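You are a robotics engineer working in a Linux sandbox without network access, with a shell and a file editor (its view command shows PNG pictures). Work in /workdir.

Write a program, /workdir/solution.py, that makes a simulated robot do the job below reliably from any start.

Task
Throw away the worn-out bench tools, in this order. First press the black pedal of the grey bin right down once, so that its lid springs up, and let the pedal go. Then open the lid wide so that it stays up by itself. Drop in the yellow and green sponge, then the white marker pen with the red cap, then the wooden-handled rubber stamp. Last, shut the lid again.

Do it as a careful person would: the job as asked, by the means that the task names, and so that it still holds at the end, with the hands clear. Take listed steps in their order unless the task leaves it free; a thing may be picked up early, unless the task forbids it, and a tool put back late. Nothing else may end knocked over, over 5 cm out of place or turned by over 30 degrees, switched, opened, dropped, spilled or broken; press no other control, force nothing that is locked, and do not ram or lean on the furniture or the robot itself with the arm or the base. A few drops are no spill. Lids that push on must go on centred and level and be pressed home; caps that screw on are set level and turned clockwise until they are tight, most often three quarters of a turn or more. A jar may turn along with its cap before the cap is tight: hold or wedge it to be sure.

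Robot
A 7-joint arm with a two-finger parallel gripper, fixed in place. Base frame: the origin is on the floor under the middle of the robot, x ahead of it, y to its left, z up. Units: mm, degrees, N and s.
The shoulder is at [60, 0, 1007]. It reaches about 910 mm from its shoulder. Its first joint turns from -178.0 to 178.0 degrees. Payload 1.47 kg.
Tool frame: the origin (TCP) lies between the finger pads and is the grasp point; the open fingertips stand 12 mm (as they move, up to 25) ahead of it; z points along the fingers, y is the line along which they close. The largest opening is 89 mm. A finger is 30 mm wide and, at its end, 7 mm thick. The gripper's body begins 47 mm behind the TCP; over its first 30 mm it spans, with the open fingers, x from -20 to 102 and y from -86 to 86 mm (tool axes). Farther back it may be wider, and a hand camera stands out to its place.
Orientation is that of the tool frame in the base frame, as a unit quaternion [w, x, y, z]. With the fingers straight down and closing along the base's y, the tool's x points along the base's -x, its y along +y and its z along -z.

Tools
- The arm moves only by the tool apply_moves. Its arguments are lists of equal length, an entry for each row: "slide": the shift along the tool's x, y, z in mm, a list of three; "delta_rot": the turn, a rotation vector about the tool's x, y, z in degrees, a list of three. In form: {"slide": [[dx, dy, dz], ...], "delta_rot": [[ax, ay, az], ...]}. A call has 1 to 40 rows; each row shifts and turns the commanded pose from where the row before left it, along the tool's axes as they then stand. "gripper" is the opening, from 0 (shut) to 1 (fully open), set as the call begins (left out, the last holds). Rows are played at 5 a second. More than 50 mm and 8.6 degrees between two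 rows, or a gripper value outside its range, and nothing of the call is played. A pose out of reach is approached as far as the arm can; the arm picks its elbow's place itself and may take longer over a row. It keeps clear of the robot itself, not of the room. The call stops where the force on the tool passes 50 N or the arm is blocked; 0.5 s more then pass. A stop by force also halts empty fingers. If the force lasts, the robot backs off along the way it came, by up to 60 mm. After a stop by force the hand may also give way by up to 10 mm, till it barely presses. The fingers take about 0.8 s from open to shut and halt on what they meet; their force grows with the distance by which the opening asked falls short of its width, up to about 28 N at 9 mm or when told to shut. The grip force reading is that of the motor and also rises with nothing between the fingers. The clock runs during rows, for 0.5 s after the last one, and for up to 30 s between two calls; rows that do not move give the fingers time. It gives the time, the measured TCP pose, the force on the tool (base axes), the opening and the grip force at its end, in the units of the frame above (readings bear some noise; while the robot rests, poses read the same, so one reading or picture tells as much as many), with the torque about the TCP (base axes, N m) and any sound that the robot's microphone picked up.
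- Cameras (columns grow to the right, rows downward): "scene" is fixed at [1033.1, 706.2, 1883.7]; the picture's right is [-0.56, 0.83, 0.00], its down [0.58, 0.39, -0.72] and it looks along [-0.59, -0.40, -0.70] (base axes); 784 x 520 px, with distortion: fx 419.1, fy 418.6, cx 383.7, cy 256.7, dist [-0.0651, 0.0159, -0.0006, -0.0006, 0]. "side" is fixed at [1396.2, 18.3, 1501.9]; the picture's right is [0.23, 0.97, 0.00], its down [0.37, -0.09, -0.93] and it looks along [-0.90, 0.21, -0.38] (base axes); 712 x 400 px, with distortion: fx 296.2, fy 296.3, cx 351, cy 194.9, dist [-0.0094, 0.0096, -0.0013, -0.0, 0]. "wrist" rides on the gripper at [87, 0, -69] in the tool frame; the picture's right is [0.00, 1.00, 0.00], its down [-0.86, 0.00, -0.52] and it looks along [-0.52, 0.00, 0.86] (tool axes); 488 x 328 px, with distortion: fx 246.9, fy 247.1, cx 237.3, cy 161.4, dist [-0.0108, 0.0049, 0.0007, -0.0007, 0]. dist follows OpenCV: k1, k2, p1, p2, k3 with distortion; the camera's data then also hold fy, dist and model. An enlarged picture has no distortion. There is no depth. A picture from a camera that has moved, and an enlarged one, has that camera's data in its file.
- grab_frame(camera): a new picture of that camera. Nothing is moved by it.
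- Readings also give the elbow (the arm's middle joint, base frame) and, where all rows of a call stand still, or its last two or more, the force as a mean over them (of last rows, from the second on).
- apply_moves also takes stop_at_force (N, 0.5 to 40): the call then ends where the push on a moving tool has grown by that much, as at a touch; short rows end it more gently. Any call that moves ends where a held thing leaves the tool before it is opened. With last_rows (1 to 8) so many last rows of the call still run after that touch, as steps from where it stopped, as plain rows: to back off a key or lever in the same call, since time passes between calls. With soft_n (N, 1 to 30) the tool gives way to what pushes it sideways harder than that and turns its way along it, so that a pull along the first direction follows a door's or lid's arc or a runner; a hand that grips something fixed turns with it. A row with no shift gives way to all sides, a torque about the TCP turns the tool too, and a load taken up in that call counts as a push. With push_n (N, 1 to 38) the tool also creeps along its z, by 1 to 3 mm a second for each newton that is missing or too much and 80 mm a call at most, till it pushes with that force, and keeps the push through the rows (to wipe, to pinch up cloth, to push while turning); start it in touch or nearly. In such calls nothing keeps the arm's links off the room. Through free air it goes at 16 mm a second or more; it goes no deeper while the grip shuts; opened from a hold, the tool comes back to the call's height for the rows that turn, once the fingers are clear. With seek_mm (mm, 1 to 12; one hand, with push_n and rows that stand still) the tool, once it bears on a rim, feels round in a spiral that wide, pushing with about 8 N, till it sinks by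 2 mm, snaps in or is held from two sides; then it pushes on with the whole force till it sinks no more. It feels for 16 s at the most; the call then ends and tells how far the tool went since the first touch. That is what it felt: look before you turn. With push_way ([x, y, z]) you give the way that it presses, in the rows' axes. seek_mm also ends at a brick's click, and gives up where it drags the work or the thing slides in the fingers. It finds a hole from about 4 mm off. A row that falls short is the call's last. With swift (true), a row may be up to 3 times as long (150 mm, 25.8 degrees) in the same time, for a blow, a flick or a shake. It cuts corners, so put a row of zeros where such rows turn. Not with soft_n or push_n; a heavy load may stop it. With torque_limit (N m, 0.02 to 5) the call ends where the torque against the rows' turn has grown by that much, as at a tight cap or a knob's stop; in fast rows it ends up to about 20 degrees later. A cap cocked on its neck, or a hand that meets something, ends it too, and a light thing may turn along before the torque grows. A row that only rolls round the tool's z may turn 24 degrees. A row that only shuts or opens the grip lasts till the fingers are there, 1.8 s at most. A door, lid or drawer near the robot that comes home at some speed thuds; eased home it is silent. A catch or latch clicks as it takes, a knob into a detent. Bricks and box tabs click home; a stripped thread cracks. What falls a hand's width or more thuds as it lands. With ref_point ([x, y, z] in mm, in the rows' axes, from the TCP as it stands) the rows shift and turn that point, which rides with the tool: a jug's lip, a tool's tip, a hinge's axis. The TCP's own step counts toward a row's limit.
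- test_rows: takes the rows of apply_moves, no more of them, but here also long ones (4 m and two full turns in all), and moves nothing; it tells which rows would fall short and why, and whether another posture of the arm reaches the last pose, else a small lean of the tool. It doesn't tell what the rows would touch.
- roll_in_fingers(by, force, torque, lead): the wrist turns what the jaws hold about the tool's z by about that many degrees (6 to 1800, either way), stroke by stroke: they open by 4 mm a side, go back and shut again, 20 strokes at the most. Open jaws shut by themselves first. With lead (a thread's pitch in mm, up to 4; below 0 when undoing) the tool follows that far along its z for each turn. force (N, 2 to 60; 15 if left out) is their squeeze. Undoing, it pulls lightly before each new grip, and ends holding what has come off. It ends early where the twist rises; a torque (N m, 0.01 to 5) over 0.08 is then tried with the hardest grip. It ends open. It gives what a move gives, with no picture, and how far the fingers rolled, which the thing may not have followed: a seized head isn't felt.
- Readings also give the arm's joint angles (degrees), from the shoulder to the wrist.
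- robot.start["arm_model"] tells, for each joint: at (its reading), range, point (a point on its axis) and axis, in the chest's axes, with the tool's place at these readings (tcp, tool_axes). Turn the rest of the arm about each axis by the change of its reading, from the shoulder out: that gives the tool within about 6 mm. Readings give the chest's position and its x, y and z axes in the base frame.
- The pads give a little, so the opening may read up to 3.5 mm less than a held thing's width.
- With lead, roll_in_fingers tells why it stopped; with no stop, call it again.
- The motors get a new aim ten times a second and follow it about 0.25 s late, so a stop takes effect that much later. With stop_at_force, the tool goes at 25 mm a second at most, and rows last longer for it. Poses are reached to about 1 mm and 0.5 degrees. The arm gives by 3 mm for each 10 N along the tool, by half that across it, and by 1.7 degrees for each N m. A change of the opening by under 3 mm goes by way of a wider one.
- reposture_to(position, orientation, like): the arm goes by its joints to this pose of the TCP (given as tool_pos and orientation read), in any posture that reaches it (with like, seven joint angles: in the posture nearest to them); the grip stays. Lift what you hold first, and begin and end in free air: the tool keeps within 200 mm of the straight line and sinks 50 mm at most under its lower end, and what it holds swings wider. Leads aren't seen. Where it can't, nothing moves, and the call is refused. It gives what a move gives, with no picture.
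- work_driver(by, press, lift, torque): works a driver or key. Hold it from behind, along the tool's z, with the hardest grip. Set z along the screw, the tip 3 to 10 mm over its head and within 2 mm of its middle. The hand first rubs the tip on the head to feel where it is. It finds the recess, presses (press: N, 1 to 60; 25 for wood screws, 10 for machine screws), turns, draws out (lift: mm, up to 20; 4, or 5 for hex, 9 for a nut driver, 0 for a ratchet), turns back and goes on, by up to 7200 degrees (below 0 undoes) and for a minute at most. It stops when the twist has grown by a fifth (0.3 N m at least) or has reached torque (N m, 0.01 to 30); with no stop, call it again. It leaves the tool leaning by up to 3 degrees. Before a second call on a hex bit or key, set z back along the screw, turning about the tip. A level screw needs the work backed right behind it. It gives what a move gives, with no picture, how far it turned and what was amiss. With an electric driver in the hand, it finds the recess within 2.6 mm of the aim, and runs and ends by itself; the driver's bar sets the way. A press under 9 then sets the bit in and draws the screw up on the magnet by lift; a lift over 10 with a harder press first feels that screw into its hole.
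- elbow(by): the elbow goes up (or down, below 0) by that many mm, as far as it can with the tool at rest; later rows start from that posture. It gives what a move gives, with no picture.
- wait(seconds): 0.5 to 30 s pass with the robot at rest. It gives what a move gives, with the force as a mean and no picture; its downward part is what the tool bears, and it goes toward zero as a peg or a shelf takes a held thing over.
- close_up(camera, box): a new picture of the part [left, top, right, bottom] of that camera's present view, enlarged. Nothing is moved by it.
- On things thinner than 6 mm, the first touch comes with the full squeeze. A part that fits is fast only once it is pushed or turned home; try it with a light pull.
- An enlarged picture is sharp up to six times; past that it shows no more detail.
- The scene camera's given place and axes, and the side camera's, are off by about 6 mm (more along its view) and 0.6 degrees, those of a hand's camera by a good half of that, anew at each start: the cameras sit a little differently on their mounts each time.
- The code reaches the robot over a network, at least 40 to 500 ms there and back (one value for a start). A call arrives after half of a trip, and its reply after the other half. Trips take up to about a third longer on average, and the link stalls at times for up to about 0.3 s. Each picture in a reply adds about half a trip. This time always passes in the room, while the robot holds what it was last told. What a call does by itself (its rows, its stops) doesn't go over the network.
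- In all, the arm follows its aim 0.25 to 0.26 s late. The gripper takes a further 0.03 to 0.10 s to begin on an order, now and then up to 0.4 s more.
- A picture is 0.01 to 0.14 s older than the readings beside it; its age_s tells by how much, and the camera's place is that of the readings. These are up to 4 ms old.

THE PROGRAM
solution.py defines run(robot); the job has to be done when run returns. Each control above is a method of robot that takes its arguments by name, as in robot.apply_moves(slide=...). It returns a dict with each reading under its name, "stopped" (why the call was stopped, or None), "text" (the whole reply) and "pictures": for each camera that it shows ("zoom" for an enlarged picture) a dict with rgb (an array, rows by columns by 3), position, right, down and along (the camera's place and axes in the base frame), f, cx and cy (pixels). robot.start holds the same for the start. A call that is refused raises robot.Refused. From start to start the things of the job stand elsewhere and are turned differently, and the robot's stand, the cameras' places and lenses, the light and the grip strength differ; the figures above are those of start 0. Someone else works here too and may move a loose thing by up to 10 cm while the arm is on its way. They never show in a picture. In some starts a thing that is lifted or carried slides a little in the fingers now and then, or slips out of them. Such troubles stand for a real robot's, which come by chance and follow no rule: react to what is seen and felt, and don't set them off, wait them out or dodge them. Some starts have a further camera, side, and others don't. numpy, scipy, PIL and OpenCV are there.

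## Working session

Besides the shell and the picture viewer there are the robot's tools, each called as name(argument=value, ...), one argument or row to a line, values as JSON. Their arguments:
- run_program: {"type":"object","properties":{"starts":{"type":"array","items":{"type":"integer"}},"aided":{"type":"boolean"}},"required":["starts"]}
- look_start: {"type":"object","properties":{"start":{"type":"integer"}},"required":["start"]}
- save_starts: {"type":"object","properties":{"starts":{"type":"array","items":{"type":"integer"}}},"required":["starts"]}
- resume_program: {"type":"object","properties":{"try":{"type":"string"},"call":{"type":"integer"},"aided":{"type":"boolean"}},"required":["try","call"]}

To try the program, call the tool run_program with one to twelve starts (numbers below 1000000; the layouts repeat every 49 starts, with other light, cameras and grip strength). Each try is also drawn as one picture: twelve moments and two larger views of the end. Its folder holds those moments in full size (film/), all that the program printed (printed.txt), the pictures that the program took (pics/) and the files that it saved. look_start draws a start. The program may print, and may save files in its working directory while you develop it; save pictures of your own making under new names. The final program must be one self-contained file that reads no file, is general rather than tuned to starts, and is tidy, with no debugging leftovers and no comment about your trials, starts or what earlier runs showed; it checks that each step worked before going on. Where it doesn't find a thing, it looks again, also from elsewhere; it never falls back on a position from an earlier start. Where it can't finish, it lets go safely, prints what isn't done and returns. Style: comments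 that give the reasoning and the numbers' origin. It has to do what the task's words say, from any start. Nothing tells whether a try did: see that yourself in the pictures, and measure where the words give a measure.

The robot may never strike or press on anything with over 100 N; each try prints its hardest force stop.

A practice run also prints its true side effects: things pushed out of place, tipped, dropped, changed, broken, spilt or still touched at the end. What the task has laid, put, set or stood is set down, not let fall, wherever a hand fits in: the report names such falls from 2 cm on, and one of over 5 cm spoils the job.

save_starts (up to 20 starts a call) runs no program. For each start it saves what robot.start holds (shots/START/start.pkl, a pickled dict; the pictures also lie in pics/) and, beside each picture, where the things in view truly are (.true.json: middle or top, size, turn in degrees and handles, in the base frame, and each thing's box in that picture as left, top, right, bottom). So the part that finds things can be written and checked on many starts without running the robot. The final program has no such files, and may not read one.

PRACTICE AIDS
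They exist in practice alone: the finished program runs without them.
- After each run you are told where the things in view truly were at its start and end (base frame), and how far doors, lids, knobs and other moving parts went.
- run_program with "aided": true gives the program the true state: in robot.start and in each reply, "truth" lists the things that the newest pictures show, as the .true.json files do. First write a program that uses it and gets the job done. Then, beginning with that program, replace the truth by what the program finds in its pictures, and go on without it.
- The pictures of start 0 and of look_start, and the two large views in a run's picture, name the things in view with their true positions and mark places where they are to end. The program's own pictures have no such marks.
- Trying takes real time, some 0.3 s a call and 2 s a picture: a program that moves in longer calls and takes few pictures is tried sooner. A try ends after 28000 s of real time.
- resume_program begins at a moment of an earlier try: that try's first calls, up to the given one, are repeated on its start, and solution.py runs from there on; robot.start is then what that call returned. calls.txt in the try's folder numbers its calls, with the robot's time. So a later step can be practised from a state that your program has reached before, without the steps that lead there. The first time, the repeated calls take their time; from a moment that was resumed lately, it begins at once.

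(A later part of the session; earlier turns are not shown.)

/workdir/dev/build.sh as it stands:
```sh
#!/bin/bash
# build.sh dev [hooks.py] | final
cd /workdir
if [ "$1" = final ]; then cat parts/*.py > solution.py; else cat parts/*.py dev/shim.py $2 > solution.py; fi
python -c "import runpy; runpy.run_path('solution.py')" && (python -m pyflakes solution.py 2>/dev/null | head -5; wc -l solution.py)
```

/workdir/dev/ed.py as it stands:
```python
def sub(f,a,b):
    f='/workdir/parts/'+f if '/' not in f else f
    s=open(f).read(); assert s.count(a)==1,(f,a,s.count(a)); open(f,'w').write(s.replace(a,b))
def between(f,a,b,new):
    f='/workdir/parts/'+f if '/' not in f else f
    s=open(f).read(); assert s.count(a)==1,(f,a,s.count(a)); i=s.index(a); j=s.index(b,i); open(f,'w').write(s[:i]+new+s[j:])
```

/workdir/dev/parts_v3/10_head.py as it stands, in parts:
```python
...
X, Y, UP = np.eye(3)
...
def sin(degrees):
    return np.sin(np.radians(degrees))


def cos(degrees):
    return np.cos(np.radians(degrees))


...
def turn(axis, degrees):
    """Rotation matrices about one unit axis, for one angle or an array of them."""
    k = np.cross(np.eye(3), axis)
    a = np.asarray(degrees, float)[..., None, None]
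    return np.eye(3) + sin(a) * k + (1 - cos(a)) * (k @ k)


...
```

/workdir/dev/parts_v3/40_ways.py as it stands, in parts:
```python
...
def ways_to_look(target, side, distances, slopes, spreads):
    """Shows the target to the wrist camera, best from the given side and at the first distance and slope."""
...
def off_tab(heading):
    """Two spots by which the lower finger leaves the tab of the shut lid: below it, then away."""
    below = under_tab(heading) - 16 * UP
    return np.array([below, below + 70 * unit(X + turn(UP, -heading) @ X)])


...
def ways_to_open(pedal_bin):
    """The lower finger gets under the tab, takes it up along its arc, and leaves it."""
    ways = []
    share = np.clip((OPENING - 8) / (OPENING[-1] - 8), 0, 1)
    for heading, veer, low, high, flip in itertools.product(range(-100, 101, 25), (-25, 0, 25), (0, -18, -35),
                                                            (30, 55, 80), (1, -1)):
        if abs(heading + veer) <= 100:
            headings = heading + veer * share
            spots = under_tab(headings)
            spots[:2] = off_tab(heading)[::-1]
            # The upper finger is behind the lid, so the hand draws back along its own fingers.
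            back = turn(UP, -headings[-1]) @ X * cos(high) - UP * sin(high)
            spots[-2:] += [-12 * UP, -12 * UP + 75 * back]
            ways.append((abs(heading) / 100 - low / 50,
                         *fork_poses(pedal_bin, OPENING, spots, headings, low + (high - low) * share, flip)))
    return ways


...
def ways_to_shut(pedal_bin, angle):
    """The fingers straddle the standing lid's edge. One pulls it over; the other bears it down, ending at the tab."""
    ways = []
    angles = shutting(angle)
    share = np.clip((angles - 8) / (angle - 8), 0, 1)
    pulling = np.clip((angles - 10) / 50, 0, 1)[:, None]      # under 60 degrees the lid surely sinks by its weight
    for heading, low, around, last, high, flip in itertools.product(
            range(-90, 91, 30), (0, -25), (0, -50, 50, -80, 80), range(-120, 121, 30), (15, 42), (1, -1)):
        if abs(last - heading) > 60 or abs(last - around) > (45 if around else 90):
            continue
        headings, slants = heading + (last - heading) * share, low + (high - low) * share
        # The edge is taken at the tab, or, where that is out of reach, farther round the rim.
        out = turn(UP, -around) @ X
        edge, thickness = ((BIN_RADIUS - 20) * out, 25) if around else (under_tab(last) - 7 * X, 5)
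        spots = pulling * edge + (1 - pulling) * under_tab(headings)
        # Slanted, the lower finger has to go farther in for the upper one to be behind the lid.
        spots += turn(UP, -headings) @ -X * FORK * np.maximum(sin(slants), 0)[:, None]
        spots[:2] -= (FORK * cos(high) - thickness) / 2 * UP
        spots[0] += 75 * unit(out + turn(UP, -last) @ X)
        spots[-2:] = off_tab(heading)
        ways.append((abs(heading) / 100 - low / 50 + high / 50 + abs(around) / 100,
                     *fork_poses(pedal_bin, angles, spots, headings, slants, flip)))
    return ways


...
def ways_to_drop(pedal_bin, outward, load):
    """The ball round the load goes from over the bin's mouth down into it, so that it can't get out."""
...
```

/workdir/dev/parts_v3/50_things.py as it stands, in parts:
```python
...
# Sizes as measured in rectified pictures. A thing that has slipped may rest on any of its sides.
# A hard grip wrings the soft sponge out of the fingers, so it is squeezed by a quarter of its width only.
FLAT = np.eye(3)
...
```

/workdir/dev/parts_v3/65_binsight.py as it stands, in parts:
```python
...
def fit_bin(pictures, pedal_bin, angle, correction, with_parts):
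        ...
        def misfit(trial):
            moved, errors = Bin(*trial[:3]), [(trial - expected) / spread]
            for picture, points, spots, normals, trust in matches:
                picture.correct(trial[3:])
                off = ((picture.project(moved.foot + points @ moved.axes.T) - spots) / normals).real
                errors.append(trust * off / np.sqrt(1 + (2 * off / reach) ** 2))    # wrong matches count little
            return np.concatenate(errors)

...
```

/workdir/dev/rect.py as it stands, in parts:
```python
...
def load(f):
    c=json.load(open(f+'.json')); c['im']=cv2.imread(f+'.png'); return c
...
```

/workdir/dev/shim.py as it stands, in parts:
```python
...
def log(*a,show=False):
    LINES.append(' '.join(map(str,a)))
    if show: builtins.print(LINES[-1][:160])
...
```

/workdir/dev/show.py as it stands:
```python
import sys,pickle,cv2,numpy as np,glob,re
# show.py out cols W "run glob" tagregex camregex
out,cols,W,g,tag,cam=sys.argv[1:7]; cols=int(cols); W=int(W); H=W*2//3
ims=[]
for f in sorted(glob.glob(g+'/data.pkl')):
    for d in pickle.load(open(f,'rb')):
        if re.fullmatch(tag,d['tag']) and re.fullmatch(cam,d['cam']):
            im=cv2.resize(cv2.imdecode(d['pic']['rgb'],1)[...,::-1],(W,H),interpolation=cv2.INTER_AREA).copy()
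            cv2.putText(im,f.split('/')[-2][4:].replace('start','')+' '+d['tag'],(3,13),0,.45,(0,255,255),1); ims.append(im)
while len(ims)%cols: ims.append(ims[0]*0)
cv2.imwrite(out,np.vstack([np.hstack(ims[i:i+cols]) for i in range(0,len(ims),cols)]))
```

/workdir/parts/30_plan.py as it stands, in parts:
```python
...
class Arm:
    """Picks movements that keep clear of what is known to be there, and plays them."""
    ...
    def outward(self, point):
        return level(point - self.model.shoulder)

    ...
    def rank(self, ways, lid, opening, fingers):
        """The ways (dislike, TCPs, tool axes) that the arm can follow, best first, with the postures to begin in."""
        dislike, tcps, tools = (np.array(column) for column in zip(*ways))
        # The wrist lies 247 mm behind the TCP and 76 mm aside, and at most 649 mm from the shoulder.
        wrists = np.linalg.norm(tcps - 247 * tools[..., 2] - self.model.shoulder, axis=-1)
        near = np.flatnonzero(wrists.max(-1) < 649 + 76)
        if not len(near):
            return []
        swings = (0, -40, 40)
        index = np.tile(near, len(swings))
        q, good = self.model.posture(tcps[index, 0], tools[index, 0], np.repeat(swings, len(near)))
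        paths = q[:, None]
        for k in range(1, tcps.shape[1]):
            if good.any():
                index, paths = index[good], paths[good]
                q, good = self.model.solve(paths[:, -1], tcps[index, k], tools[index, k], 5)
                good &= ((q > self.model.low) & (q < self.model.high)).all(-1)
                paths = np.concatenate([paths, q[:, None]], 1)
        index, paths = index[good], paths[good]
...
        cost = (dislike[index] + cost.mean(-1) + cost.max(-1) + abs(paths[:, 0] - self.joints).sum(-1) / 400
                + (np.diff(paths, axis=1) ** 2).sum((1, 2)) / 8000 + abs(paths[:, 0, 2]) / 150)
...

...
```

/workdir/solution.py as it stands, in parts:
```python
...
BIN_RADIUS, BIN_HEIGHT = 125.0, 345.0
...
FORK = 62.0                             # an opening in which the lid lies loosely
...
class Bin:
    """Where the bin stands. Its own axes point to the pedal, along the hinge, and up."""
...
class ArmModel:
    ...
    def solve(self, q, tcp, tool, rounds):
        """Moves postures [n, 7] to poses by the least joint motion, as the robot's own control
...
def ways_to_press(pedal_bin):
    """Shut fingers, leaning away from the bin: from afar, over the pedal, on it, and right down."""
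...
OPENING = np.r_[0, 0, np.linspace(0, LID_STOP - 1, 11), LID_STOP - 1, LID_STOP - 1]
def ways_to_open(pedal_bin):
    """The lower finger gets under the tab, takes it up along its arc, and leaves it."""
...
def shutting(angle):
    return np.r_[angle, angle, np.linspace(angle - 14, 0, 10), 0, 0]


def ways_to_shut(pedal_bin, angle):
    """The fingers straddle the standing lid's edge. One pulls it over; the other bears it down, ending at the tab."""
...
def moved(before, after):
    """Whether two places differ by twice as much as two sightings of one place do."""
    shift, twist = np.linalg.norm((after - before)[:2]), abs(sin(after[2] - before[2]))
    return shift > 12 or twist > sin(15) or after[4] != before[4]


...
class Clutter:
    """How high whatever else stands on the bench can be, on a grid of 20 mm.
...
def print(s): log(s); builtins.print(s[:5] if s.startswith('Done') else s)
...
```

```bash
cd /workdir; for s in 4928 5020; do echo == $s; grep -E "REFINE marker|SIGHT marker|TROUBLE|> (find|pick_up)_marker" runs/020_start$s/log.txt | cut -c1-150; done; echo == 5474; grep -n -B5 -A22 "^STOP" runs/020_start5474/log.txt | grep -v repos | cut -c1-170; for f in runs/020*/log.txt; do grep -E "(pick_up|throw_away)_sponge (apply|repos|wait)" $f | sed -E 's/.* w ([0-9.]+) g ([0-9.]+).*/\1 \2/' | awk '$1<80{if(!a)a=$1"/"$2; b=$1"/"$2}END{printf "%s>%s  ",a,b}'; done; python dev/show.py dev/m.png 4 400 "runs/020_start[45][90]2[80]" pick_up_marker wrist
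```

```text
== 4928
  SIGHT marker 0.2s [292.8 291.5 315.    0.    0. ] 0.87 [274.1 311.5 134.    0.    0. ] 0.47
> find_marker
  SIGHT marker 0.4s [292.3 289.6 315.    0.    0. ] 0.87 [262.9 319.8 135.    0.    0. ] 0.63
  REFINE marker [292.1 289.7 315.    0.    0. ] 0.86
> pick_up_marker
  SIGHT marker 0.3s [292.6 289.9 315.    0.    0. ] 0.86 [264.4 318.2 136.    0.    0. ] 0.61
  REFINE marker [293.  290.2 315.    0.    0. ] 0.84
  REFINE marker [289.5 310.5 308.    0.    0. ] 0.38
TROUBLE pick_up_marker it isn't between the fingers
> find_marker
  SIGHT marker 0.2s [251.5 357.6 312.    0.    0. ] 0.68
  REFINE marker [280.8 323.7 309.    0.    0. ] 0.35
> pick_up_marker
  SIGHT marker 0.2s [250.3 358.7 313.    0.    0. ] 0.86
  REFINE marker [250.2 358.8 312.    0.    0. ] 0.86
  REFINE marker [250.2 359.4 312.    0.    0. ] 0.84
== 5020
  SIGHT marker 0.0s
  SIGHT marker 0.0s
  SIGHT marker 0.0s
  SIGHT marker 0.1s [236.7 249.2 269.    0.    0. ] 0.86
> find_marker
  SIGHT marker 0.1s [261.1 247.8 270.    0.    0. ] 0.87
  REFINE marker [261. 248. 269.   0.   0.] 0.88
> pick_up_marker
  SIGHT marker 0.1s [261.1 247.2 270.    0.    0. ] 0.86
  REFINE marker [260.4 247.4 270.    0.    0. ] 0.87
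  REFINE marker [251.7 308.  270.    0.    0. ] 0.82
TROUBLE pick_up_marker it isn't between the fingers
> find_marker
  SIGHT marker 0.1s [252.9 305.9 269.    0.    0. ] 0.85
  REFINE marker [252.9 306.1 269.    0.    0. ] 0.86
> pick_up_marker
  SIGHT marker 0.1s [252.5 305.9 269.    0.    0. ] 0.86
  REFINE marker [252.3 306.1 269.    0.    0. ] 0.87
  REFINE marker [252.3 306.1 269.    0.    0. ] 0.85
== 5474
171-   pick_up_rubber apply 201.1 [728.8 139.  823.2] F [0.2, 0.1, -0.5] w 61.5 g 0.1 [  10   52    1   62   -1   65 -107]  
172-  PIC 23 wrist
173-  REFINE rubber [730.3 139.2 313.    0.    0. ] 0.84
174-   pick_up_rubber apply 204.3 [728.8 139.1 824. ] F [-0.2, 0.3, 0.2] w 30.8 g 27.3 [  10   52    1   62   -1   65 -107]  
175-   pick_up_rubber apply 206.6 [729.8 139.5 914.9] F [-0.5, 0.6, 0.7] w 0.0 g 21.1 [  10   49    2   52   -1   78 -107]  
176:STOP pick_up_rubber 206.6 stopped in row 9: the held thing left the tool; th
177-   pick_up_rubber wait 207.7 [729.5 139.4 913.1] F [0.4, -0.3, -0.9] w 0.0 g 20.8 [  10   49    2   52   -1   78 -107]  
178-   pick_up_rubber apply 210.5 [729.5 139.4 913. ] F [-0.6, 0.3, -0.4] w 61.9 g 0.0 [  10   49    2   52   -1   78 -107]  
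179-   pick_up_rubber apply 211.9 [729.4 140.6 962.1] F [0.0, 1.2, -0.7] w 61.9 g 0.1 [  10   51    2   41   -1   86 -107]  
180-TROUBLE pick_up_rubber the fingers didn't keep hold of it
181-> find_bin
182-< find_bin None
183-> throw_away_rubber
184-> in_bin_rubber
185-   in_bin_rubber apply 213.3 [729.9 140.6 962. ] F [-0.1, 0.3, 0.1] w 88.7 g 0.1 [  10   51    2   41   -1   87 -107]  
189-   in_bin_rubber wait 220.9 [ 326.2  454.5 1140.7] F [-0.4, -0.4, 0.3] w 88.7 g 0.1 [  48   11    0   77   24   93 -107]  
190-  PIC 24 wrist
191-< in_bin_rubber False
192-> find_rubber
193-  PIC 25 scene
194-  SIGHT rubber 0.6s [713.4 124.1 303.    0.    0. ] 0.84 [922.2  18.8 304.   12.    0. ] 0.46
195-   find_rubber apply 223.6 [ 326.2  454.5 1140.7] F [0.7, 0.7, -0.3] w 62.3 g 0.0 [  48   11    0   77   24   93 -107]  
47.0/8.0>46.5/6.1  45.8/6.2>45.1/3.5  47.0/4.9>45.9/3.6  47.3/8.6>46.7/7.0  47.2/8.2>46.9/7.0  48.0/7.1>47.1/5.2  47.5/8.2>47.1/6.4  47.9/7.4>47.7/6.6  48.1/8.1>47.6/6.2  47.3/8.5>46.6/6.5  47.4/7.9>47.1/7.0  46.7/8.0>46.2/6.9  
```

View /workdir/dev/m.png

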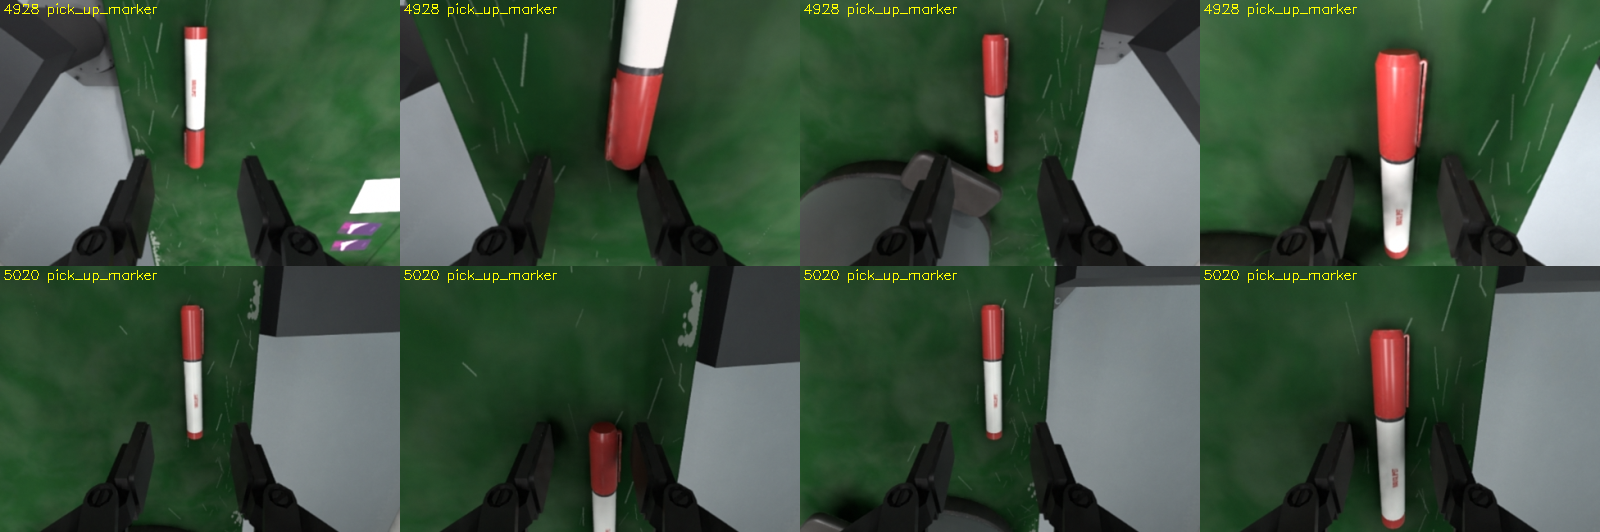

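```bash
cd /workdir/dev; python - <<'E'
from ed import *
f='30_plan.py'
between(f,"            if good.any():\n","        index, paths = index[good], paths[good]\n        cost, room",'''            if not good.any():
                return []
            index, paths = index[good], paths[good]
            q, good = self.model.solve(paths[:, -1], tcps[index, k], tools[index, k], 5)
            good &= ((q > self.model.low) & (q < self.model.high)).all(-1)
            paths = np.concatenate([paths, q[:, None]], 1)
''')
sub('65_binsight.py',"moved, errors = Bin(*trial[:3])","placed, errors = Bin(*trial[:3])")
sub('65_binsight.py',"moved.foot + points @ moved.axes.T","placed.foot + points @ placed.axes.T")
E
cd ..; dev/build.sh final; sed -n '/def rank/,/def route/p' solution.py
cat > dev/tmp.py <<'E'
import runpy,pickle,numpy as np,glob,types
S=runpy.run_path('solution.py'); globals().update(S)
st=pickle.load(open(sorted(glob.glob('shots/*/start.pkl'))[0],'rb'))
arm=Arm(types.SimpleNamespace(start=st),Clutter())
for x in (560,700,800,850,900,1000,1100,1300):
  for yaw in (180,110):
    b=arm.bin=Bin(x,0,yaw)
    print(x,yaw,len(arm.rank(ways_to_press(b),np.array([0,0,0,68]),0,False)),len(arm.rank(ways_to_open(b),OPENING,FORK,False)),len(arm.rank(ways_to_shut(b,94),shutting(94),FORK,False)),end=' | ')
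E
OMP_NUM_THREADS=1 python dev/tmp.py; echo; awk 'length>120{print FILENAME": "FNR}' solution.py; grep -n -i -E "open\(|pickle|trial[s ]|start [0-9]|earlier|debug|truth|TODO|print\(" solution.py | cut -c1-150
python - <<'E'
import re,ast
s=open('/workdir/solution.py').read(); t=ast.parse(s); names=set()
for n in ast.walk(t):
    if isinstance(n,(ast.FunctionDef,ast.ClassDef)): names.add(n.name)
    if isinstance(n,ast.Name) and isinstance(n.ctx,ast.Store): names.add(n.id)
    if isinstance(n,ast.Attribute) and isinstance(n.ctx,ast.Store): names.add(n.attr)
print('used once:',[n for n in names if len(re.findall(r'\b'+n+r'\b',s))<2])
E
```

```text
1384 solution.py
    def rank(self, ways, lid, opening, fingers):
        """The ways (dislike, TCPs, tool axes) that the arm can follow, best first, with the postures to begin in."""
        dislike, tcps, tools = (np.array(column) for column in zip(*ways))
        # The wrist lies 247 mm behind the TCP and 76 mm aside, and at most 649 mm from the shoulder.
        wrists = np.linalg.norm(tcps - 247 * tools[..., 2] - self.model.shoulder, axis=-1)
        near = np.flatnonzero(wrists.max(-1) < 649 + 76)
        if not len(near):
            return []
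        swings = (0, -40, 40)
        index = np.tile(near, len(swings))
        q, good = self.model.posture(tcps[index, 0], tools[index, 0], np.repeat(swings, len(near)))
        paths = q[:, None]
        for k in range(1, tcps.shape[1]):
            if not good.any():
                return []
            index, paths = index[good], paths[good]
            q, good = self.model.solve(paths[:, -1], tcps[index, k], tools[index, k], 5)
            good &= ((q > self.model.low) & (q < self.model.high)).all(-1)
            paths = np.concatenate([paths, q[:, None]], 1)
        index, paths = index[good], paths[good]
        cost, room, spare, _ = self.strain(paths, lid, opening, fingers, 25)
        cost = (dislike[index] + cost.mean(-1) + cost.max(-1) + abs(paths[:, 0] - self.joints).sum(-1) / 400
                + (np.diff(paths, axis=1) ** 2).sum((1, 2)) / 8000 + abs(paths[:, 0, 2]) / 150)
        return [(index[i], paths[i, 0]) for i in np.argsort(cost) if room[i].min() > 3 and spare[i].min() > 0]

    def route(self, goal):
560 180 60 137 91 | 560 110 176 271 132 | 700 180 183 115 0 | 700 110 175 130 188 | 800 180 266 0 0 | 800 110 164 19 149 | 850 180 278 0 0 | 850 110 119 0 156 | 900 180 284 0 0 | 900 110 85 0 104 | 1000 180 264 0 0 | 1000 110 0 0 0 | 1100 180 0 0 0 | 1100 110 0 0 0 | 1300 180 0 0 0 | 1300 110 0 0 0 | 
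528:def ways_to_open(pedal_bin):
970:            placed, errors = Bin(*trial[:3]), [(trial - expected) / spread]
1243:        with self.at_bin(ways_to_open(arm.bin), OPENING, FORK, False):
1382:            print(f"Couldn't {name}: {trouble}. Not done: {', '.join(left for left, _ in steps[done:])}.")
1384:    print("Done: the three things are in the bin and its lid is shut.")
used once: ['__post_init__']
```

```bash
cd /workdir; nproc; cat > dev/feas.py <<'E'
import runpy,pickle,numpy as np,glob,types,re,sys,json
from multiprocessing import Pool
exec(''.join(open(f).read() for f in sorted(glob.glob('parts/*.py'))))
st=pickle.load(open('shots/0/start.pkl','rb'))
arm=Arm(types.SimpleNamespace(start=st),Clutter())
def f(a):
    d,rel,az=a; b=arm.bin=Bin(60+d*cos(az),d*sin(az),az+180+rel); out=arm.outward(b.foot)
    return [len(arm.rank(*w)) for w in ((ways_to_press(b),np.array([0,0,0,68]),0,False),(ways_to_open(b),OPENING,FORK,False),(ways_to_shut(b,94),shutting(94),FORK,False),
      (ways_to_drop(b,out,(0,0,10,70)),94,40,True),(ways_to_look(b.foot,-out,(480,530),(85,80,75),(0,-45,45)),94,89,True),
      (ways_to_look(b.mouth+70*UP-60*b.front,b.front,(400,340,290),(40,30,50,60),range(-50,51,25)),None,89,True),
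      *[(ways_to_look(b.mouth-70*UP+70*b.front,turn(UP,s)@b.front,(340,290,240),(50,40,60,70),range(-60,61,20)),0,89,True) for s in (25,-25)])]
if __name__=='__main__':
    D,R,az=eval(sys.argv[1]),eval(sys.argv[2]),float(sys.argv[3])
    with Pool() as p: res=np.array(p.map(f,[(d,r,az) for d in D for r in R])).reshape(len(D),len(R),-1)
    for k,n in enumerate('press open shut drop inbin lid m1 m2'.split()):
        if res[...,k].min()>8: print(n,'min',res[...,k].min()); continue
        print('%-5s'%n,*['%4d'%r for r in R])
        for d,row in zip(D,res[...,k]):
            if row.min()<=8: print('%5d'%d,*['%4d'%v for v in row])
E
python - <<'E'
import glob,re,numpy as np,pickle
L={}
for f in sorted(glob.glob('runs/01[1-4]*/log.txt')):
    n=int(re.search(r'start(\d+)',f)[1])%49; m=re.search(r'BIN \[([^\]]+)\]',open(f).read()); x,y,yaw=map(float,m[1].split())
    az=np.degrees(np.arctan2(y,x-60)); L[n]=(round(np.hypot(x-60,y)),round((yaw-az)%360-180),round(az))
print(sorted(L.values()))
print({tuple(pickle.load(open(f,'rb'))['chest position']) for f in glob.glob('shots/*/start.pkl')})
E
time OMP_NUM_THREADS=1 python dev/feas.py "range(440,761,40)" "range(-135,136,15)" 0
```

```text
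2
[(405, 32, 59), (479, 23, 62), (507, -26, -1), (524, 56, 53), (525, 60, 36), (543, -30, 41), (552, 61, 80), (557, 58, -8), (559, 48, 65), (566, 45, 28), (571, 84, 44), (576, 2, 68), (579, 97, 53), (582, 87, 82), (585, 45, -4), (595, 25, -49), (597, 77, -41), (598, 47, 56), (604, 75, 44), (604, 101, 49), (605, -53, 65), (605, 43, 18), (606, 43, 36), (608, 67, 59), (609, 21, 75), (615, 89, 64), (617, -38, 52), (619, 65, 80), (634, 95, 61), (636, 58, 60), (640, 57, 60), (643, 104, 41), (653, 72, 64), (663, 100, 88), (676, 108, 13), (680, 28, 52)]
{(-0.1, 0.1, 1007.0), (0.1, 0.1, 1007.1), (0.0, -0.1, 1007.4), (0.0, -0.1, 1007.0), (-0.2, -0.2, 1006.8), (-0.0, 0.2, 1007.1), (-0.1, 0.1, 1006.9), (-0.2, -0.1, 1007.1), (-0.1, 0.2, 1007.1), (-0.1, 0.0, 1006.8), (-0.1, -0.1, 1007.1), (0.0, 0.2, 1006.8), (0.1, -0.0, 1006.9), (-0.1, -0.1, 1007.2), (0.0, 0.2, 1006.9), (-0.0, -0.0, 1007.0), (0.2, -0.1, 1007.0), (-0.1, -0.1, 1006.8), (0.0, 0.0, 1007.1), (-0.2, 0.2, 1006.9), (-0.1, 0.2, 1006.9), (-0.1, -0.3, 1007.0), (0.1, -0.1, 1006.9), (0.1, 0.0, 1007.0), (0.2, 0.0, 1007.0), (0.0, -0.0, 1006.9), (-0.1, 0.0, 1007.0), (0.1, -0.3, 1007.1), (0.0, 0.1, 1007.0), (-0.1, 0.0, 1007.1), (-0.0, 0.1, 1007.1), (0.2, -0.1, 1006.9), (0.0, 0.1, 1007.2), (0.1, 0.0, 1006.8), (-0.0, 0.1, 1006.8), (0.1, 0.1, 1007.0), (0.1, -0.2, 1007.0)}
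press -135 -120 -105  -90  -75  -60  -45  -30  -15    0   15   30   45   60   75   90  105  120  135
  520    3   24   66  112  151  192  202  166  122   79  100  154  212  249  234  187  122   60   13
  560    4   25   68  107  158  208  231  196  147  126  147  204  255  260  235  172  107   49    8
  600    6   14   46   95  154  214  249  222  174  153  188  223  274  250  204  144   76   26    8
  640    0    7   42   93  148  227  242  238  207  183  190  248  259  254  182  114   55   13    0
  680    0   11   43   96  160  223  242  258  240  226  241  263  258  239  180  114   51   12    0
  720    0    0   12   52  115  201  247  255  233  250  234  258  257  207  119   57   14    0    0
  760    0    0   11   52  113  179  237  270  259  268  260  273  241  182  116   53   11    0    0
open  -135 -120 -105  -90  -75  -60  -45  -30  -15    0   15   30   45   60   75   90  105  120  135
  640    3   24   83   95  168  105   90   84  126  115  128   61   91  105  169   95   83   24    3
  680    0   18   44   54   57   47   16   17   11    0    9   18   16   47   57   54   44   18    0
  720    0    3   24   58   48   16    1    0    0    0    0    0    1   16   48   58   24    3    0
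  760    0    0   13   33    7    1    0    0    0    0    0    0    0    1    7   33   13    0    0
shut  -135 -120 -105  -90  -75  -60  -45  -30  -15    0   15   30   45   60   75   90  105  120  135
  640   54   55  182  247  272  136   96   57   41    0   46  119  224  261  281  238  177   56   54
  680   24   56  174  185  173  174  107   55   13    0   12   73  166  185  173  185  165   60   24
  720    0   48  111  101  144  152  109   57    3    0    3   61  109  152  144  101  107   48    0
  760    0   24   47   93  163  124   87   19    0    0    0   19   87  124  163   93   47   24    0
drop  -135 -120 -105  -90  -75  -60  -45  -30  -15    0   15   30   45   60   75   90  105  120  135
  440    0   11  164  248  246  246  244  244  247  247  247  244  244  246  246  248  256  170   33
  480    0    0  196  267  265  265  262  262  265  266  265  262  262  265  265  267  275  171   22
  520    0   22  180  276  273  273  270  270  273  273  273  270  270  273  273  276  288  138   22
  560    0   11  115  177  174  174  171  171  174  174  174  171  171  174  174  177  189   44    0
  600    0   11  139  179  174  174  171  171  174  174  174  171  171  174  174  179  191   50    0
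  640    0    0   82   93   90   90   87   87   87   87   87   87   87   90   90   93  105   22    0
  680    0   11   82   93   90   90   87   87   87   87   87   87   87   90   90   93  105   37    0
  720    0   11   36   24   21   21   21   87   87   87   87   87   21   21   21   24   36   22    0
  760    0   11   36   24   21   21   21   21   21   21   21   21   21   21   21   24   36   22    0
inbin min 47
lid   -135 -120 -105  -90  -75  -60  -45  -30  -15    0   15   30   45   60   75   90  105  120  135
  760    0   36   94  173  242  341  404  459  492  489  492  459  403  340  242  173   94   36    0
m1    -135 -120 -105  -90  -75  -60  -45  -30  -15    0   15   30   45   60   75   90  105  120  135
  640  253  405  615  825 1023 1238 1366 1489 1488 1390 1280 1093  907  700  492  298  163   55    6
  680  189  332  518  724  927 1129 1316 1422 1443 1364 1224 1028  830  624  415  235   99   24    0
  720  135  264  425  606  807 1046 1242 1333 1360 1303 1132  944  747  532  340  182   69   11    0
  760   97  194  345  514  721  906 1100 1234 1263 1196 1041  833  617  426  256  129   40    0    0
m2    -135 -120 -105  -90  -75  -60  -45  -30  -15    0   15   30   45   60   75   90  105  120  135
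  640    6   55  163  298  492  706  925 1118 1291 1393 1487 1475 1363 1228 1015  823  615  405  253
  680    0   24   99  235  415  624  836 1036 1233 1367 1446 1416 1308 1128  930  726  518  333  189
  720    0   11   69  182  340  532  747  944 1137 1307 1361 1328 1242 1047  810  607  425  264  135
  760    0    0   40  129  256  426  616  832 1042 1198 1264 1234 1100  906  721  514  345  194   97
real	2m8.872s
user	4m12.502s
sys	0m2.070s
```

```bash
cd /workdir; cat > dev/tmp.py <<'E'
import pickle,numpy as np,glob,types,collections
src=''.join(open(f).read() for f in sorted(glob.glob('parts/*.py')))
src=src.replace("(30, 55, 80), (1, -1)","(30, 55, 80, 100), (1, -1)").replace("(0, -50, 50, -80, 80), range(-120, 121, 30), (15, 42)","(0, -50, 50, -80, 80,-105,105), range(-150, 151, 30), (15, 42,52)")
src=src.replace("        spots[-2:] = off_tab(heading)\n","        spots[-2:] = off_tab(heading); PAR.append((heading,low,around,last,high,flip))\n").replace("            spots[-2:] += [","            PAR.append((heading,veer,low,high,flip)); spots[-2:] += [")
PAR=[]; exec(src)
st=pickle.load(open('shots/0/start.pkl','rb'))
arm=Arm(types.SimpleNamespace(start=st),Clutter())
for d,rel in ((600,0),(620,0),(640,0),(660,0),(680,0),(700,0),(720,0),(680,10),(720,15)):
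    b=arm.bin=Bin(60+d,0,180+rel)
    PAR.clear(); r=arm.rank(ways_to_open(b),OPENING,FORK,False); print(d,rel,'open',len(r),[PAR[i] for i,_ in r[:1]],end=' ')
    PAR.clear(); r=arm.rank(ways_to_shut(b,94),shutting(94),FORK,False); print('shut',len(PAR),len(r),[PAR[i] for i,_ in r[:1]],dict(collections.Counter((abs(PAR[i][2]),abs(PAR[i][3]),PAR[i][4]) for i,_ in r)))
E
OMP_NUM_THREADS=1 python dev/tmp.py
```

```text
600 0 open 185 [(50, -25, 0, 100, 1)] shut 1092 110 [(60, 0, 50, 90, 52, 1)] {(50, 90, 52): 21, (80, 90, 52): 21, (80, 60, 52): 25, (80, 120, 42): 6, (80, 90, 42): 3, (80, 120, 52): 11, (105, 90, 42): 5, (105, 60, 52): 9, (105, 90, 52): 9}
620 0 open 143 [(0, 0, -35, 80, 1)] shut 1092 62 [(30, -25, 80, 90, 52, 1)] {(80, 90, 52): 18, (80, 120, 42): 6, (50, 90, 52): 15, (80, 120, 52): 6, (105, 60, 52): 9, (105, 90, 52): 8}
640 0 open 175 [(0, 0, -35, 100, 1)] shut 1092 29 [(30, 0, 80, 90, 52, 1)] {(80, 90, 52): 13, (80, 120, 52): 6, (105, 60, 52): 10}
660 0 open 131 [(0, 0, -35, 100, 1)] shut 1092 6 [(60, 0, 80, 120, 52, 1)] {(80, 120, 52): 6}
680 0 open 96 [(0, 0, -35, 100, 1)] shut 1092 0 [] {}
700 0 open 10 [(0, 0, -18, 100, 1)] shut 1092 0 [] {}
720 0 open 0 [] shut 1092 0 [] {}
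680 10 open 110 [(0, 25, -35, 100, 1)] shut 1092 21 [(30, -25, 80, 90, 52, 1)] {(80, 90, 52): 8, (80, 120, 42): 3, (80, 120, 52): 2, (105, 60, 52): 4, (105, 90, 52): 4}
720 15 open 0 [] shut 1092 29 [(30, 0, 80, 90, 52, 1)] {(80, 90, 52): 13, (80, 120, 42): 3, (80, 120, 52): 3, (105, 60, 52): 6, (105, 90, 52): 4}
```

```bash
cd /workdir/dev; python - <<'E'
from ed import *
f='40_ways.py'
sub(f,"(30, 55, 80), (1, -1)","(30, 55, 80, 100), (1, -1)")
sub(f,"            ways.append((abs(heading) / 100 - low / 50,\n","            ways.append((abs(heading) / 100 - low / 50 + max(high - 80, 0) / 20,\n")
sub(f,"(15, 42), (1, -1)","(15, 42, 52), (1, -1)")
sub(f,"        ways.append((abs(heading) / 100 - low / 50 + high / 50 + abs(around) / 100,","        # A slant gains reach, but narrows the gap for the lid: at 52 degrees, 6 mm are left on each side.\n        ways.append((abs(heading) / 100 - low / 50 + (high / 45) ** 4 + abs(around) / 100,")
sub('50_things.py',"# A hard grip wrings the soft sponge out of the fingers, so it is squeezed by a quarter of its width only.","# The sponge is soft and a hard grip would crush it flat, so it is squeezed by a quarter of its width only.")
E
cd ..; dev/build.sh dev; sed -i 's/(30, 55, 80, 100), (1, -1)/(100,), (1, -1)/; s/(0, -50, 50, -80, 80), range(-120, 121, 30), (15, 42, 52)/(-50, 50, -80, 80), range(-120, 121, 30), (52,)/' solution.py; grep -n -E "\(100,\)|\(52,\)" solution.py; python -c "import runpy; runpy.run_path('solution.py')"
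python - <<'E'
import glob,re,numpy as np,pickle
L={}
for f in sorted(glob.glob('runs/01[1-4]*/log.txt')):
    n=int(re.search(r'start(\d+)',f)[1])%49; m=re.search(r'BIN \[([^\]]+)\]',open(f).read()); x,y,yaw=map(float,m[1].split())
    az=np.degrees(np.arctan2(y,x-60)); L[n]=(round(np.hypot(x-60,y)),round((yaw-az)%360-180),round(az))
print({n+49*120:v for n,v in L.items() if abs(v[1])<40})
E
```

```text
1447 solution.py
533:                                                            (100,), (1, -1)):
557:            range(-90, 91, 30), (0, -25), (-50, 50, -80, 80), range(-120, 121, 30), (52,), (1, -1)):
{5907: (576, 2, 68), 5909: (479, 23, 62), 5913: (595, 25, -49), 5885: (680, 28, 52), 5896: (507, -26, -1), 5897: (543, -30, 41), 5905: (617, -38, 52), 5906: (405, 32, 59), 5908: (609, 21, 75)}
```

run_program(
  starts=[5907,5885,5913,5908],
)

```text
start 5907: the program ran to its end; ended at 359 s after 189 calls; force stops 0; side effects: none; picture: runs/021_start5907/film.png
truly, at the start (base frame, mm): pedal middle [223.0, 393.0, 799.0], turned to -0.0 degrees (shut 0.0, open 6.0); pedal bin lid middle [273.0, 534.0, 1123.0], turned to -0.0 degrees (shut 0.0, open 94.0); sponge middle [660.0, 28.0, 776.0]; marker pen middle [431.0, 148.0, 769.0], turned -45.0 degrees; rubber stamp middle [472.0, 358.0, 799.0], turned -130.0 degrees
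truly, at the end (base frame, mm): pedal middle [224.0, 393.0, 799.0], turned to -0.0 degrees (shut 0.0, open 6.0); pedal bin lid middle [273.0, 534.0, 1123.0], turned to -0.0 degrees (shut 0.0, open 94.0); sponge middle [279.0, 531.0, 800.0]; marker pen middle [356.0, 532.0, 793.0], turned 92.0 degrees; rubber stamp middle [208.0, 484.0, 811.0], turned 117.0 degrees
truly, parts that move: pedal turns from 0 (shut) to 6 (open) degrees: -0 at the start, -0 to 6.5 on the way, -0 at the end; pedal bin lid turns from 0 (shut) to 94 (open) degrees: -0 at the start, -0 to 94 on the way, -0 at the end
STOP shut_lid 287.8 stopped in row 3: the held thing left the tool; th
TROUBLE shut_lid the hand was stopped on its way
Done:
t 358.9 refused 2 press:click press:thud

start 5885: the program ran to its end; ended at 248 s after 148 calls; force stops 0; side effects: none; picture: runs/021_start5885/film.png
truly, at the start (base frame, mm): pedal middle [452.0, 387.0, 799.0], turned to -0.0 degrees (shut 0.0, open 6.0); pedal bin lid middle [476.0, 534.0, 1123.0], turned to -0.0 degrees (shut 0.0, open 94.0); sponge middle [382.0, 108.0, 776.0]; marker pen middle [260.0, 350.0, 769.0], turned -90.0 degrees; rubber stamp middle [577.0, 306.0, 799.0], turned -103.0 degrees
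truly, at the end (base frame, mm): pedal middle [452.0, 387.0, 799.0], turned to -0.0 degrees (shut 0.0, open 6.0); pedal bin lid middle [476.0, 534.0, 1123.0], turned to -0.0 degrees (shut 0.0, open 94.0); sponge middle [476.0, 530.0, 800.0]; marker pen middle [453.0, 603.0, 792.0], turned -154.0 degrees; rubber stamp middle [461.0, 457.0, 854.0], turned -78.0 degrees
truly, parts that move: pedal turns from 0 (shut) to 6 (open) degrees: -0 at the start, -0 to 6.5 on the way, -0 at the end; pedal bin lid turns from 0 (shut) to 94 (open) degrees: -0 at the start, -0 to 94 on the way, -0 at the end
Done:
t 247.4 refused 0 press:click

start 5913: the program ran to its end; ended at 318 s after 152 calls; force stops 0; side effects: none; picture: runs/021_start5913/film.png
truly, at the start (base frame, mm): pedal middle [309.0, -389.0, 799.0], turned to -0.0 degrees (shut 0.0, open 6.0); pedal bin lid middle [444.0, -452.0, 1123.0], turned to -0.0 degrees (shut 0.0, open 94.0); sponge middle [76.0, -442.0, 776.0]; marker pen middle [50.0, -360.0, 769.0], turned -180.0 degrees; rubber stamp middle [72.0, -626.0, 799.0], turned 108.0 degrees
truly, at the end (base frame, mm): pedal middle [309.0, -389.0, 799.0], turned to -0.0 degrees (shut 0.0, open 6.0); pedal bin lid middle [444.0, -452.0, 1123.0], turned to -0.0 degrees (shut 0.0, open 94.0); sponge middle [437.0, -454.0, 800.0]; marker pen middle [468.0, -495.0, 822.0], turned 116.0 degrees; rubber stamp middle [405.0, -381.0, 812.0], turned 17.0 degrees
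truly, parts that move: pedal turns from 0 (shut) to 6 (open) degrees: -0 at the start, -0 to 6.5 on the way, -0 at the end; pedal bin lid turns from 0 (shut) to 94 (open) degrees: -0 at the start, -0 to 94 on the way, -0 at the end
Done:
t 316.4 refused 0 press:click press:thud

start 5908: the program ran to its end; ended at 325 s after 152 calls; force stops 0; side effects: none; picture: runs/021_start5908/film.png
truly, at the start (base frame, mm): pedal middle [235.0, 436.0, 799.0], turned to -0.0 degrees (shut 0.0, open 6.0); pedal bin lid middle [221.0, 584.0, 1123.0], turned to -0.0 degrees (shut 0.0, open 94.0); sponge middle [482.0, 315.0, 776.0]; marker pen middle [290.0, 290.0, 769.0], turned -45.0 degrees; rubber stamp middle [621.0, 447.0, 799.0], turned -64.0 degrees
truly, at the end (base frame, mm): pedal middle [235.0, 436.0, 799.0], turned to -0.0 degrees (shut 0.0, open 6.0); pedal bin lid middle [221.0, 585.0, 1123.0], turned to -0.0 degrees (shut 0.0, open 94.0); sponge middle [222.0, 586.0, 800.0]; marker pen middle [221.0, 591.0, 825.0], turned -86.0 degrees; rubber stamp middle [156.0, 535.0, 800.0], turned -85.0 degrees
truly, parts that move: pedal turns from 0 (shut) to 6 (open) degrees: -0 at the start, -0 to 6.5 on the way, -0 at the end; pedal bin lid turns from 0 (shut) to 94 (open) degrees: -0 at the start, -0 to 94 on the way, -0 at the end
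Done:
t 323.4 refused 0 press:click
```

```bash
cd /workdir; grep -E "(shut_lid|open_lid) apply|STOP|TROUBLE|< look_at_lid|REFUSED" runs/021_start5907/log.txt | cut -c1-200; for s in 5885 5913 5908; do echo; grep -E "shut_lid apply" runs/021_start$s/log.txt | cut -c1-110 | tail -4; done; grep -h "left the tool" runs/*/log.txt | awk '{print $2}' | sort | uniq -c
```

```text
< look_at_lid 0
   open_lid apply 76.2 [ 265.2  357.8 1369.2] F [0.1, -0.1, 1.0] w 62.6 g 0.0 [  35  -24    0   95   47   83 -131]  
   open_lid apply 87.9 [ 225.1  393.8 1128.8] F [-0.2, -0.4, 0.6] w 62.6 g 0.0 [ 26 -24   8 137  77  81 -21]  
   open_lid apply 94.8 [ 316.1  602.8 1396. ] F [-0.2, -0.7, 1.8] w 62.6 g 0.1 [ 37   4  39  80 109  -3  27]  
   open_lid apply 97.5 [ 325.4  642.4 1396.4] F [0.6, 0.1, -0.8] w 62.6 g 0.0 [ 77  19   0  56 123 -18  13]  
   open_lid apply 99.6 [ 288.4  565.5 1393.3] F [-0.3, 0.0, 0.5] w 62.6 g 0.1 [ 168   10 -100   81  146   -9    3]  
< look_at_lid 94.0
REFUSED reposture_to it found no way there; nothing moved [ 268.   520.2 1220.9]
   shut_lid apply 272.8 [ 309.3  486.2 1140. ] F [0.1, 0.5, 0.2] w 62.3 g 0.1 [  52   15    0   71   24   94 -106]  
   shut_lid apply 286.6 [ 387.3  636.5 1306.2] F [5.5, -0.3, 4.2] w 62.7 g 2.8 [46 21  3 70 86 58 90]  
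   shut_lid apply 287.8 [ 383.5  626.1 1302.4] F [1.3, -0.6, -0.7] w 62.1 g 0.0 [44 21  4 73 89 62 83]  
STOP shut_lid 287.8 stopped in row 3: the held thing left the tool; th
   shut_lid apply 291.2 [ 450.1  618.1 1327.6] F [-0.1, -0.9, -0.1] w 62.1 g 0.1 [41 32  2 53 83 66 98]  
TROUBLE shut_lid the hand was stopped on its way
   shut_lid apply 321.8 [ 179.   323.3 1220.3] F [0.5, -0.7, -0.1] w 62.0 g 0.1 [ 57 -55   2 136  20  55 -89]  
REFUSED reposture_to it found no way there; nothing moved [ 450.4  618.  1329.1]
   shut_lid apply 334.5 [ 387.4  637.3 1305.9] F [5.4, -1.4, 3.3] w 62.8 g 2.4 [47 22  2 70 86 58 91]  
   shut_lid apply 341.6 [ 234.1  393.1 1183.9] F [0.0, 0.2, -0.4] w 62.1 g 0.7 [ 27 -13   2 127  82  98 -17]  
   shut_lid apply 349.1 [ 233.4  386.7 1125.2] F [-0.6, -0.3, -0.1] w 62.1 g 0.0 [ 27  -9   1 134  83 100 -35]  
   shut_lid apply 350.8 [ 245.1  316.9 1127.4] F [-0.4, -0.4, 0.4] w 62.1 g 0.1 [ 22 -12  -5 137  75 108 -36]  
< look_at_lid 0

   shut_lid apply 225.6 [ 427.3  678.  1298.3] F [-1.4, 1.1, 0.8] w 62.3 g 1.1 [ 84  28 -30  65 -11  23  49]  
   shut_lid apply 232.6 [ 452.7  394.4 1181.1] F [-1.8, -0.1, -1.2] w 62.2 g 0.2 [126 -63 -74 131 -37   1  66]
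   shut_lid apply 240.7 [ 451.1  387.  1123.2] F [-0.2, -0.1, 0.3] w 62.2 g 0.1 [128 -73 -85 138 -42 -10  57] 
   shut_lid apply 242.2 [ 438.5  319.1 1123.4] F [-0.9, 0.1, 0.1] w 62.2 g 0.1 [114 -84 -81 145 -48   0  58]  

   shut_lid apply 288.4 [ 597.  -437.8 1295.6] F [1.6, 3.0, 2.2] w 62.3 g 1.8 [  -6   14  -37   74    3   39 -
   shut_lid apply 296.4 [ 327.1 -397.  1184.3] F [-0.1, -0.7, -1.5] w 61.8 g 0.4 [   0  -51  -50  133  -23   3
   shut_lid apply 303.7 [ 321.4 -393.5 1127.9] F [1.0, -1.1, -0.1] w 61.8 g 0.0 [   0  -56  -58  146  -27   13
   shut_lid apply 305.6 [ 257.9 -363.4 1128.1] F [-1.3, 1.2, -1.2] w 61.8 g 0.1 [ -12  -70  -54  152  -28   24

   shut_lid apply 298.4 [ 136.8  710.2 1299.2] F [-2.2, -0.4, 0.4] w 62.4 g 1.2 [  88   14    0   77  -51   33
   shut_lid apply 305.7 [ 234.8  442.2 1182.5] F [-0.2, -0.6, -0.7] w 62.0 g 0.5 [125 -55 -64 147 -51  -8 -89]
   shut_lid apply 313.5 [ 236.1  434.1 1125. ] F [0.9, -0.7, -0.7] w 62.0 g 0.1 [131 -48 -80 154 -52 -33 -98] 
   shut_lid apply 315.5 [ 243.8  364.5 1125.2] F [0.4, 0.2, 0.1] w 62.0 g 0.1 [115 -71 -78 160 -70 -13 -92]  
      1 pick_up_marker
      1 pick_up_rubber
      1 pick_up_sponge
      1 shut_lid
      1 throw_away_rubber
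      1 throw_away_sponge
```

View /workdir/runs/021_start5907/film.png

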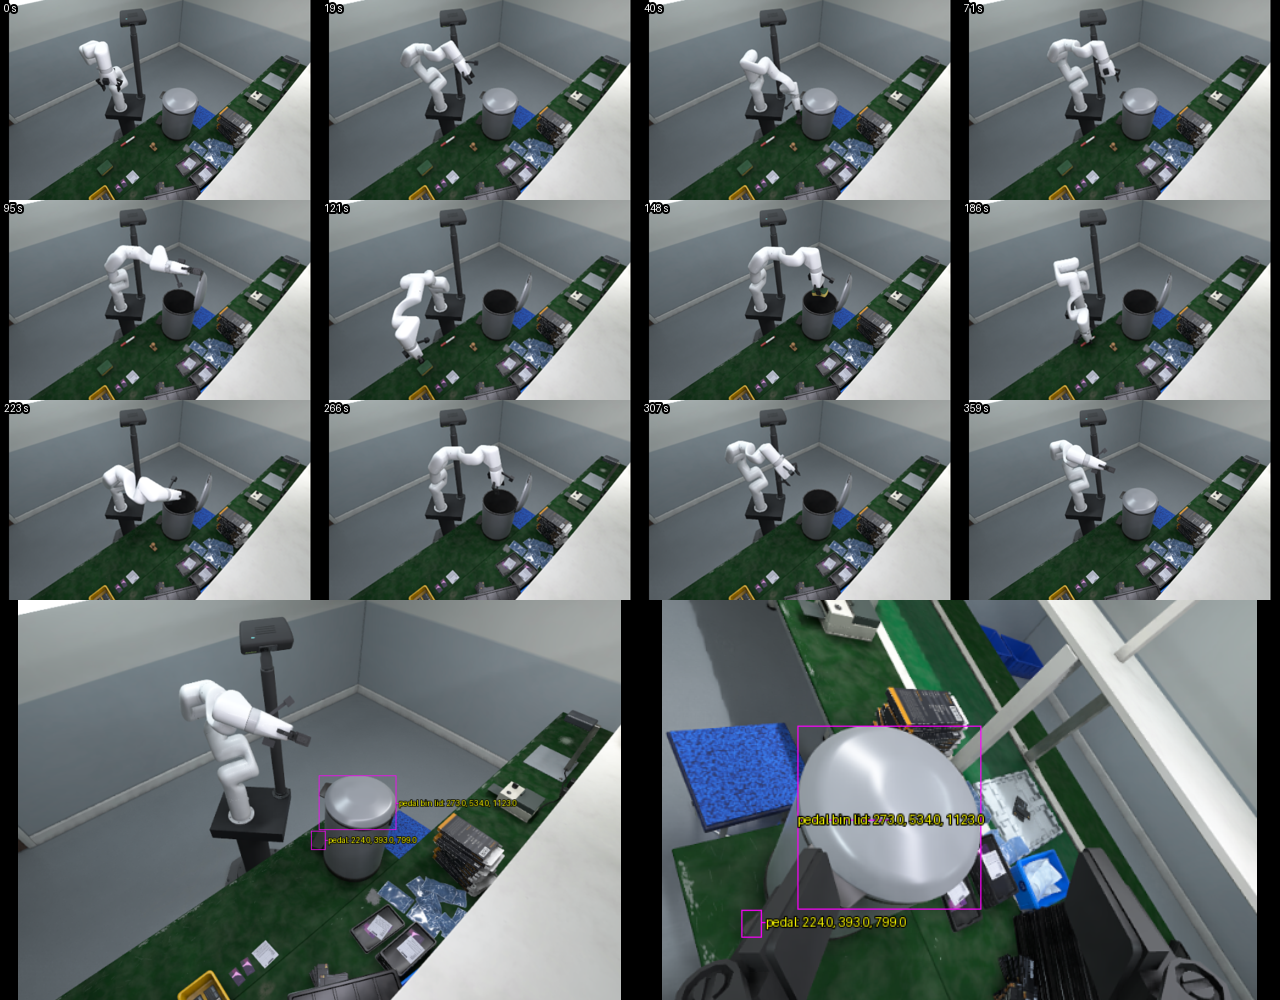

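```bash
cd /workdir/dev; python - <<'E'
from ed import *
f='40_ways.py'
sub(f,'''        # The edge is taken at the tab, or, where that is out of reach, farther round the rim.
        out = turn(UP, -around) @ X
        edge, thickness = ((BIN_RADIUS - 20) * out, 25) if around''','''        # The edge is taken at the tab, or, where that is out of reach, farther round the rim. The dome rises
        # by some 13 mm within the bite; a slanted finger may not rise by more, or it would wedge the rim.
        out, bite = turn(UP, -around) @ X, min(20, 13 * cos(high) / sin(high))
        edge, thickness = ((BIN_RADIUS - bite) * out, 25) if around''')
sub(f,"        # A slant gains reach, but narrows the gap for the lid: at 52 degrees, 6 mm are left on each side.\n","        # A slant gains reach, but narrows the gap for the lid.\n")
E
cd ..; dev/build.sh dev; sed -i 's/(0, -50, 50, -80, 80), range(-120, 121, 30), (15, 42, 52)/(-50, 50, -80, 80), range(-120, 121, 30), (52 if pedal_bin.foot[1]>400 else 42,)/' solution.py; grep -n -E "52 if" solution.py; python -c "import runpy; runpy.run_path('solution.py')"
```

```text
1448 solution.py
557:            range(-90, 91, 30), (0, -25), (-50, 50, -80, 80), range(-120, 121, 30), (52 if pedal_bin.foot[1]>400 else 42,), (1, -1)):
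```

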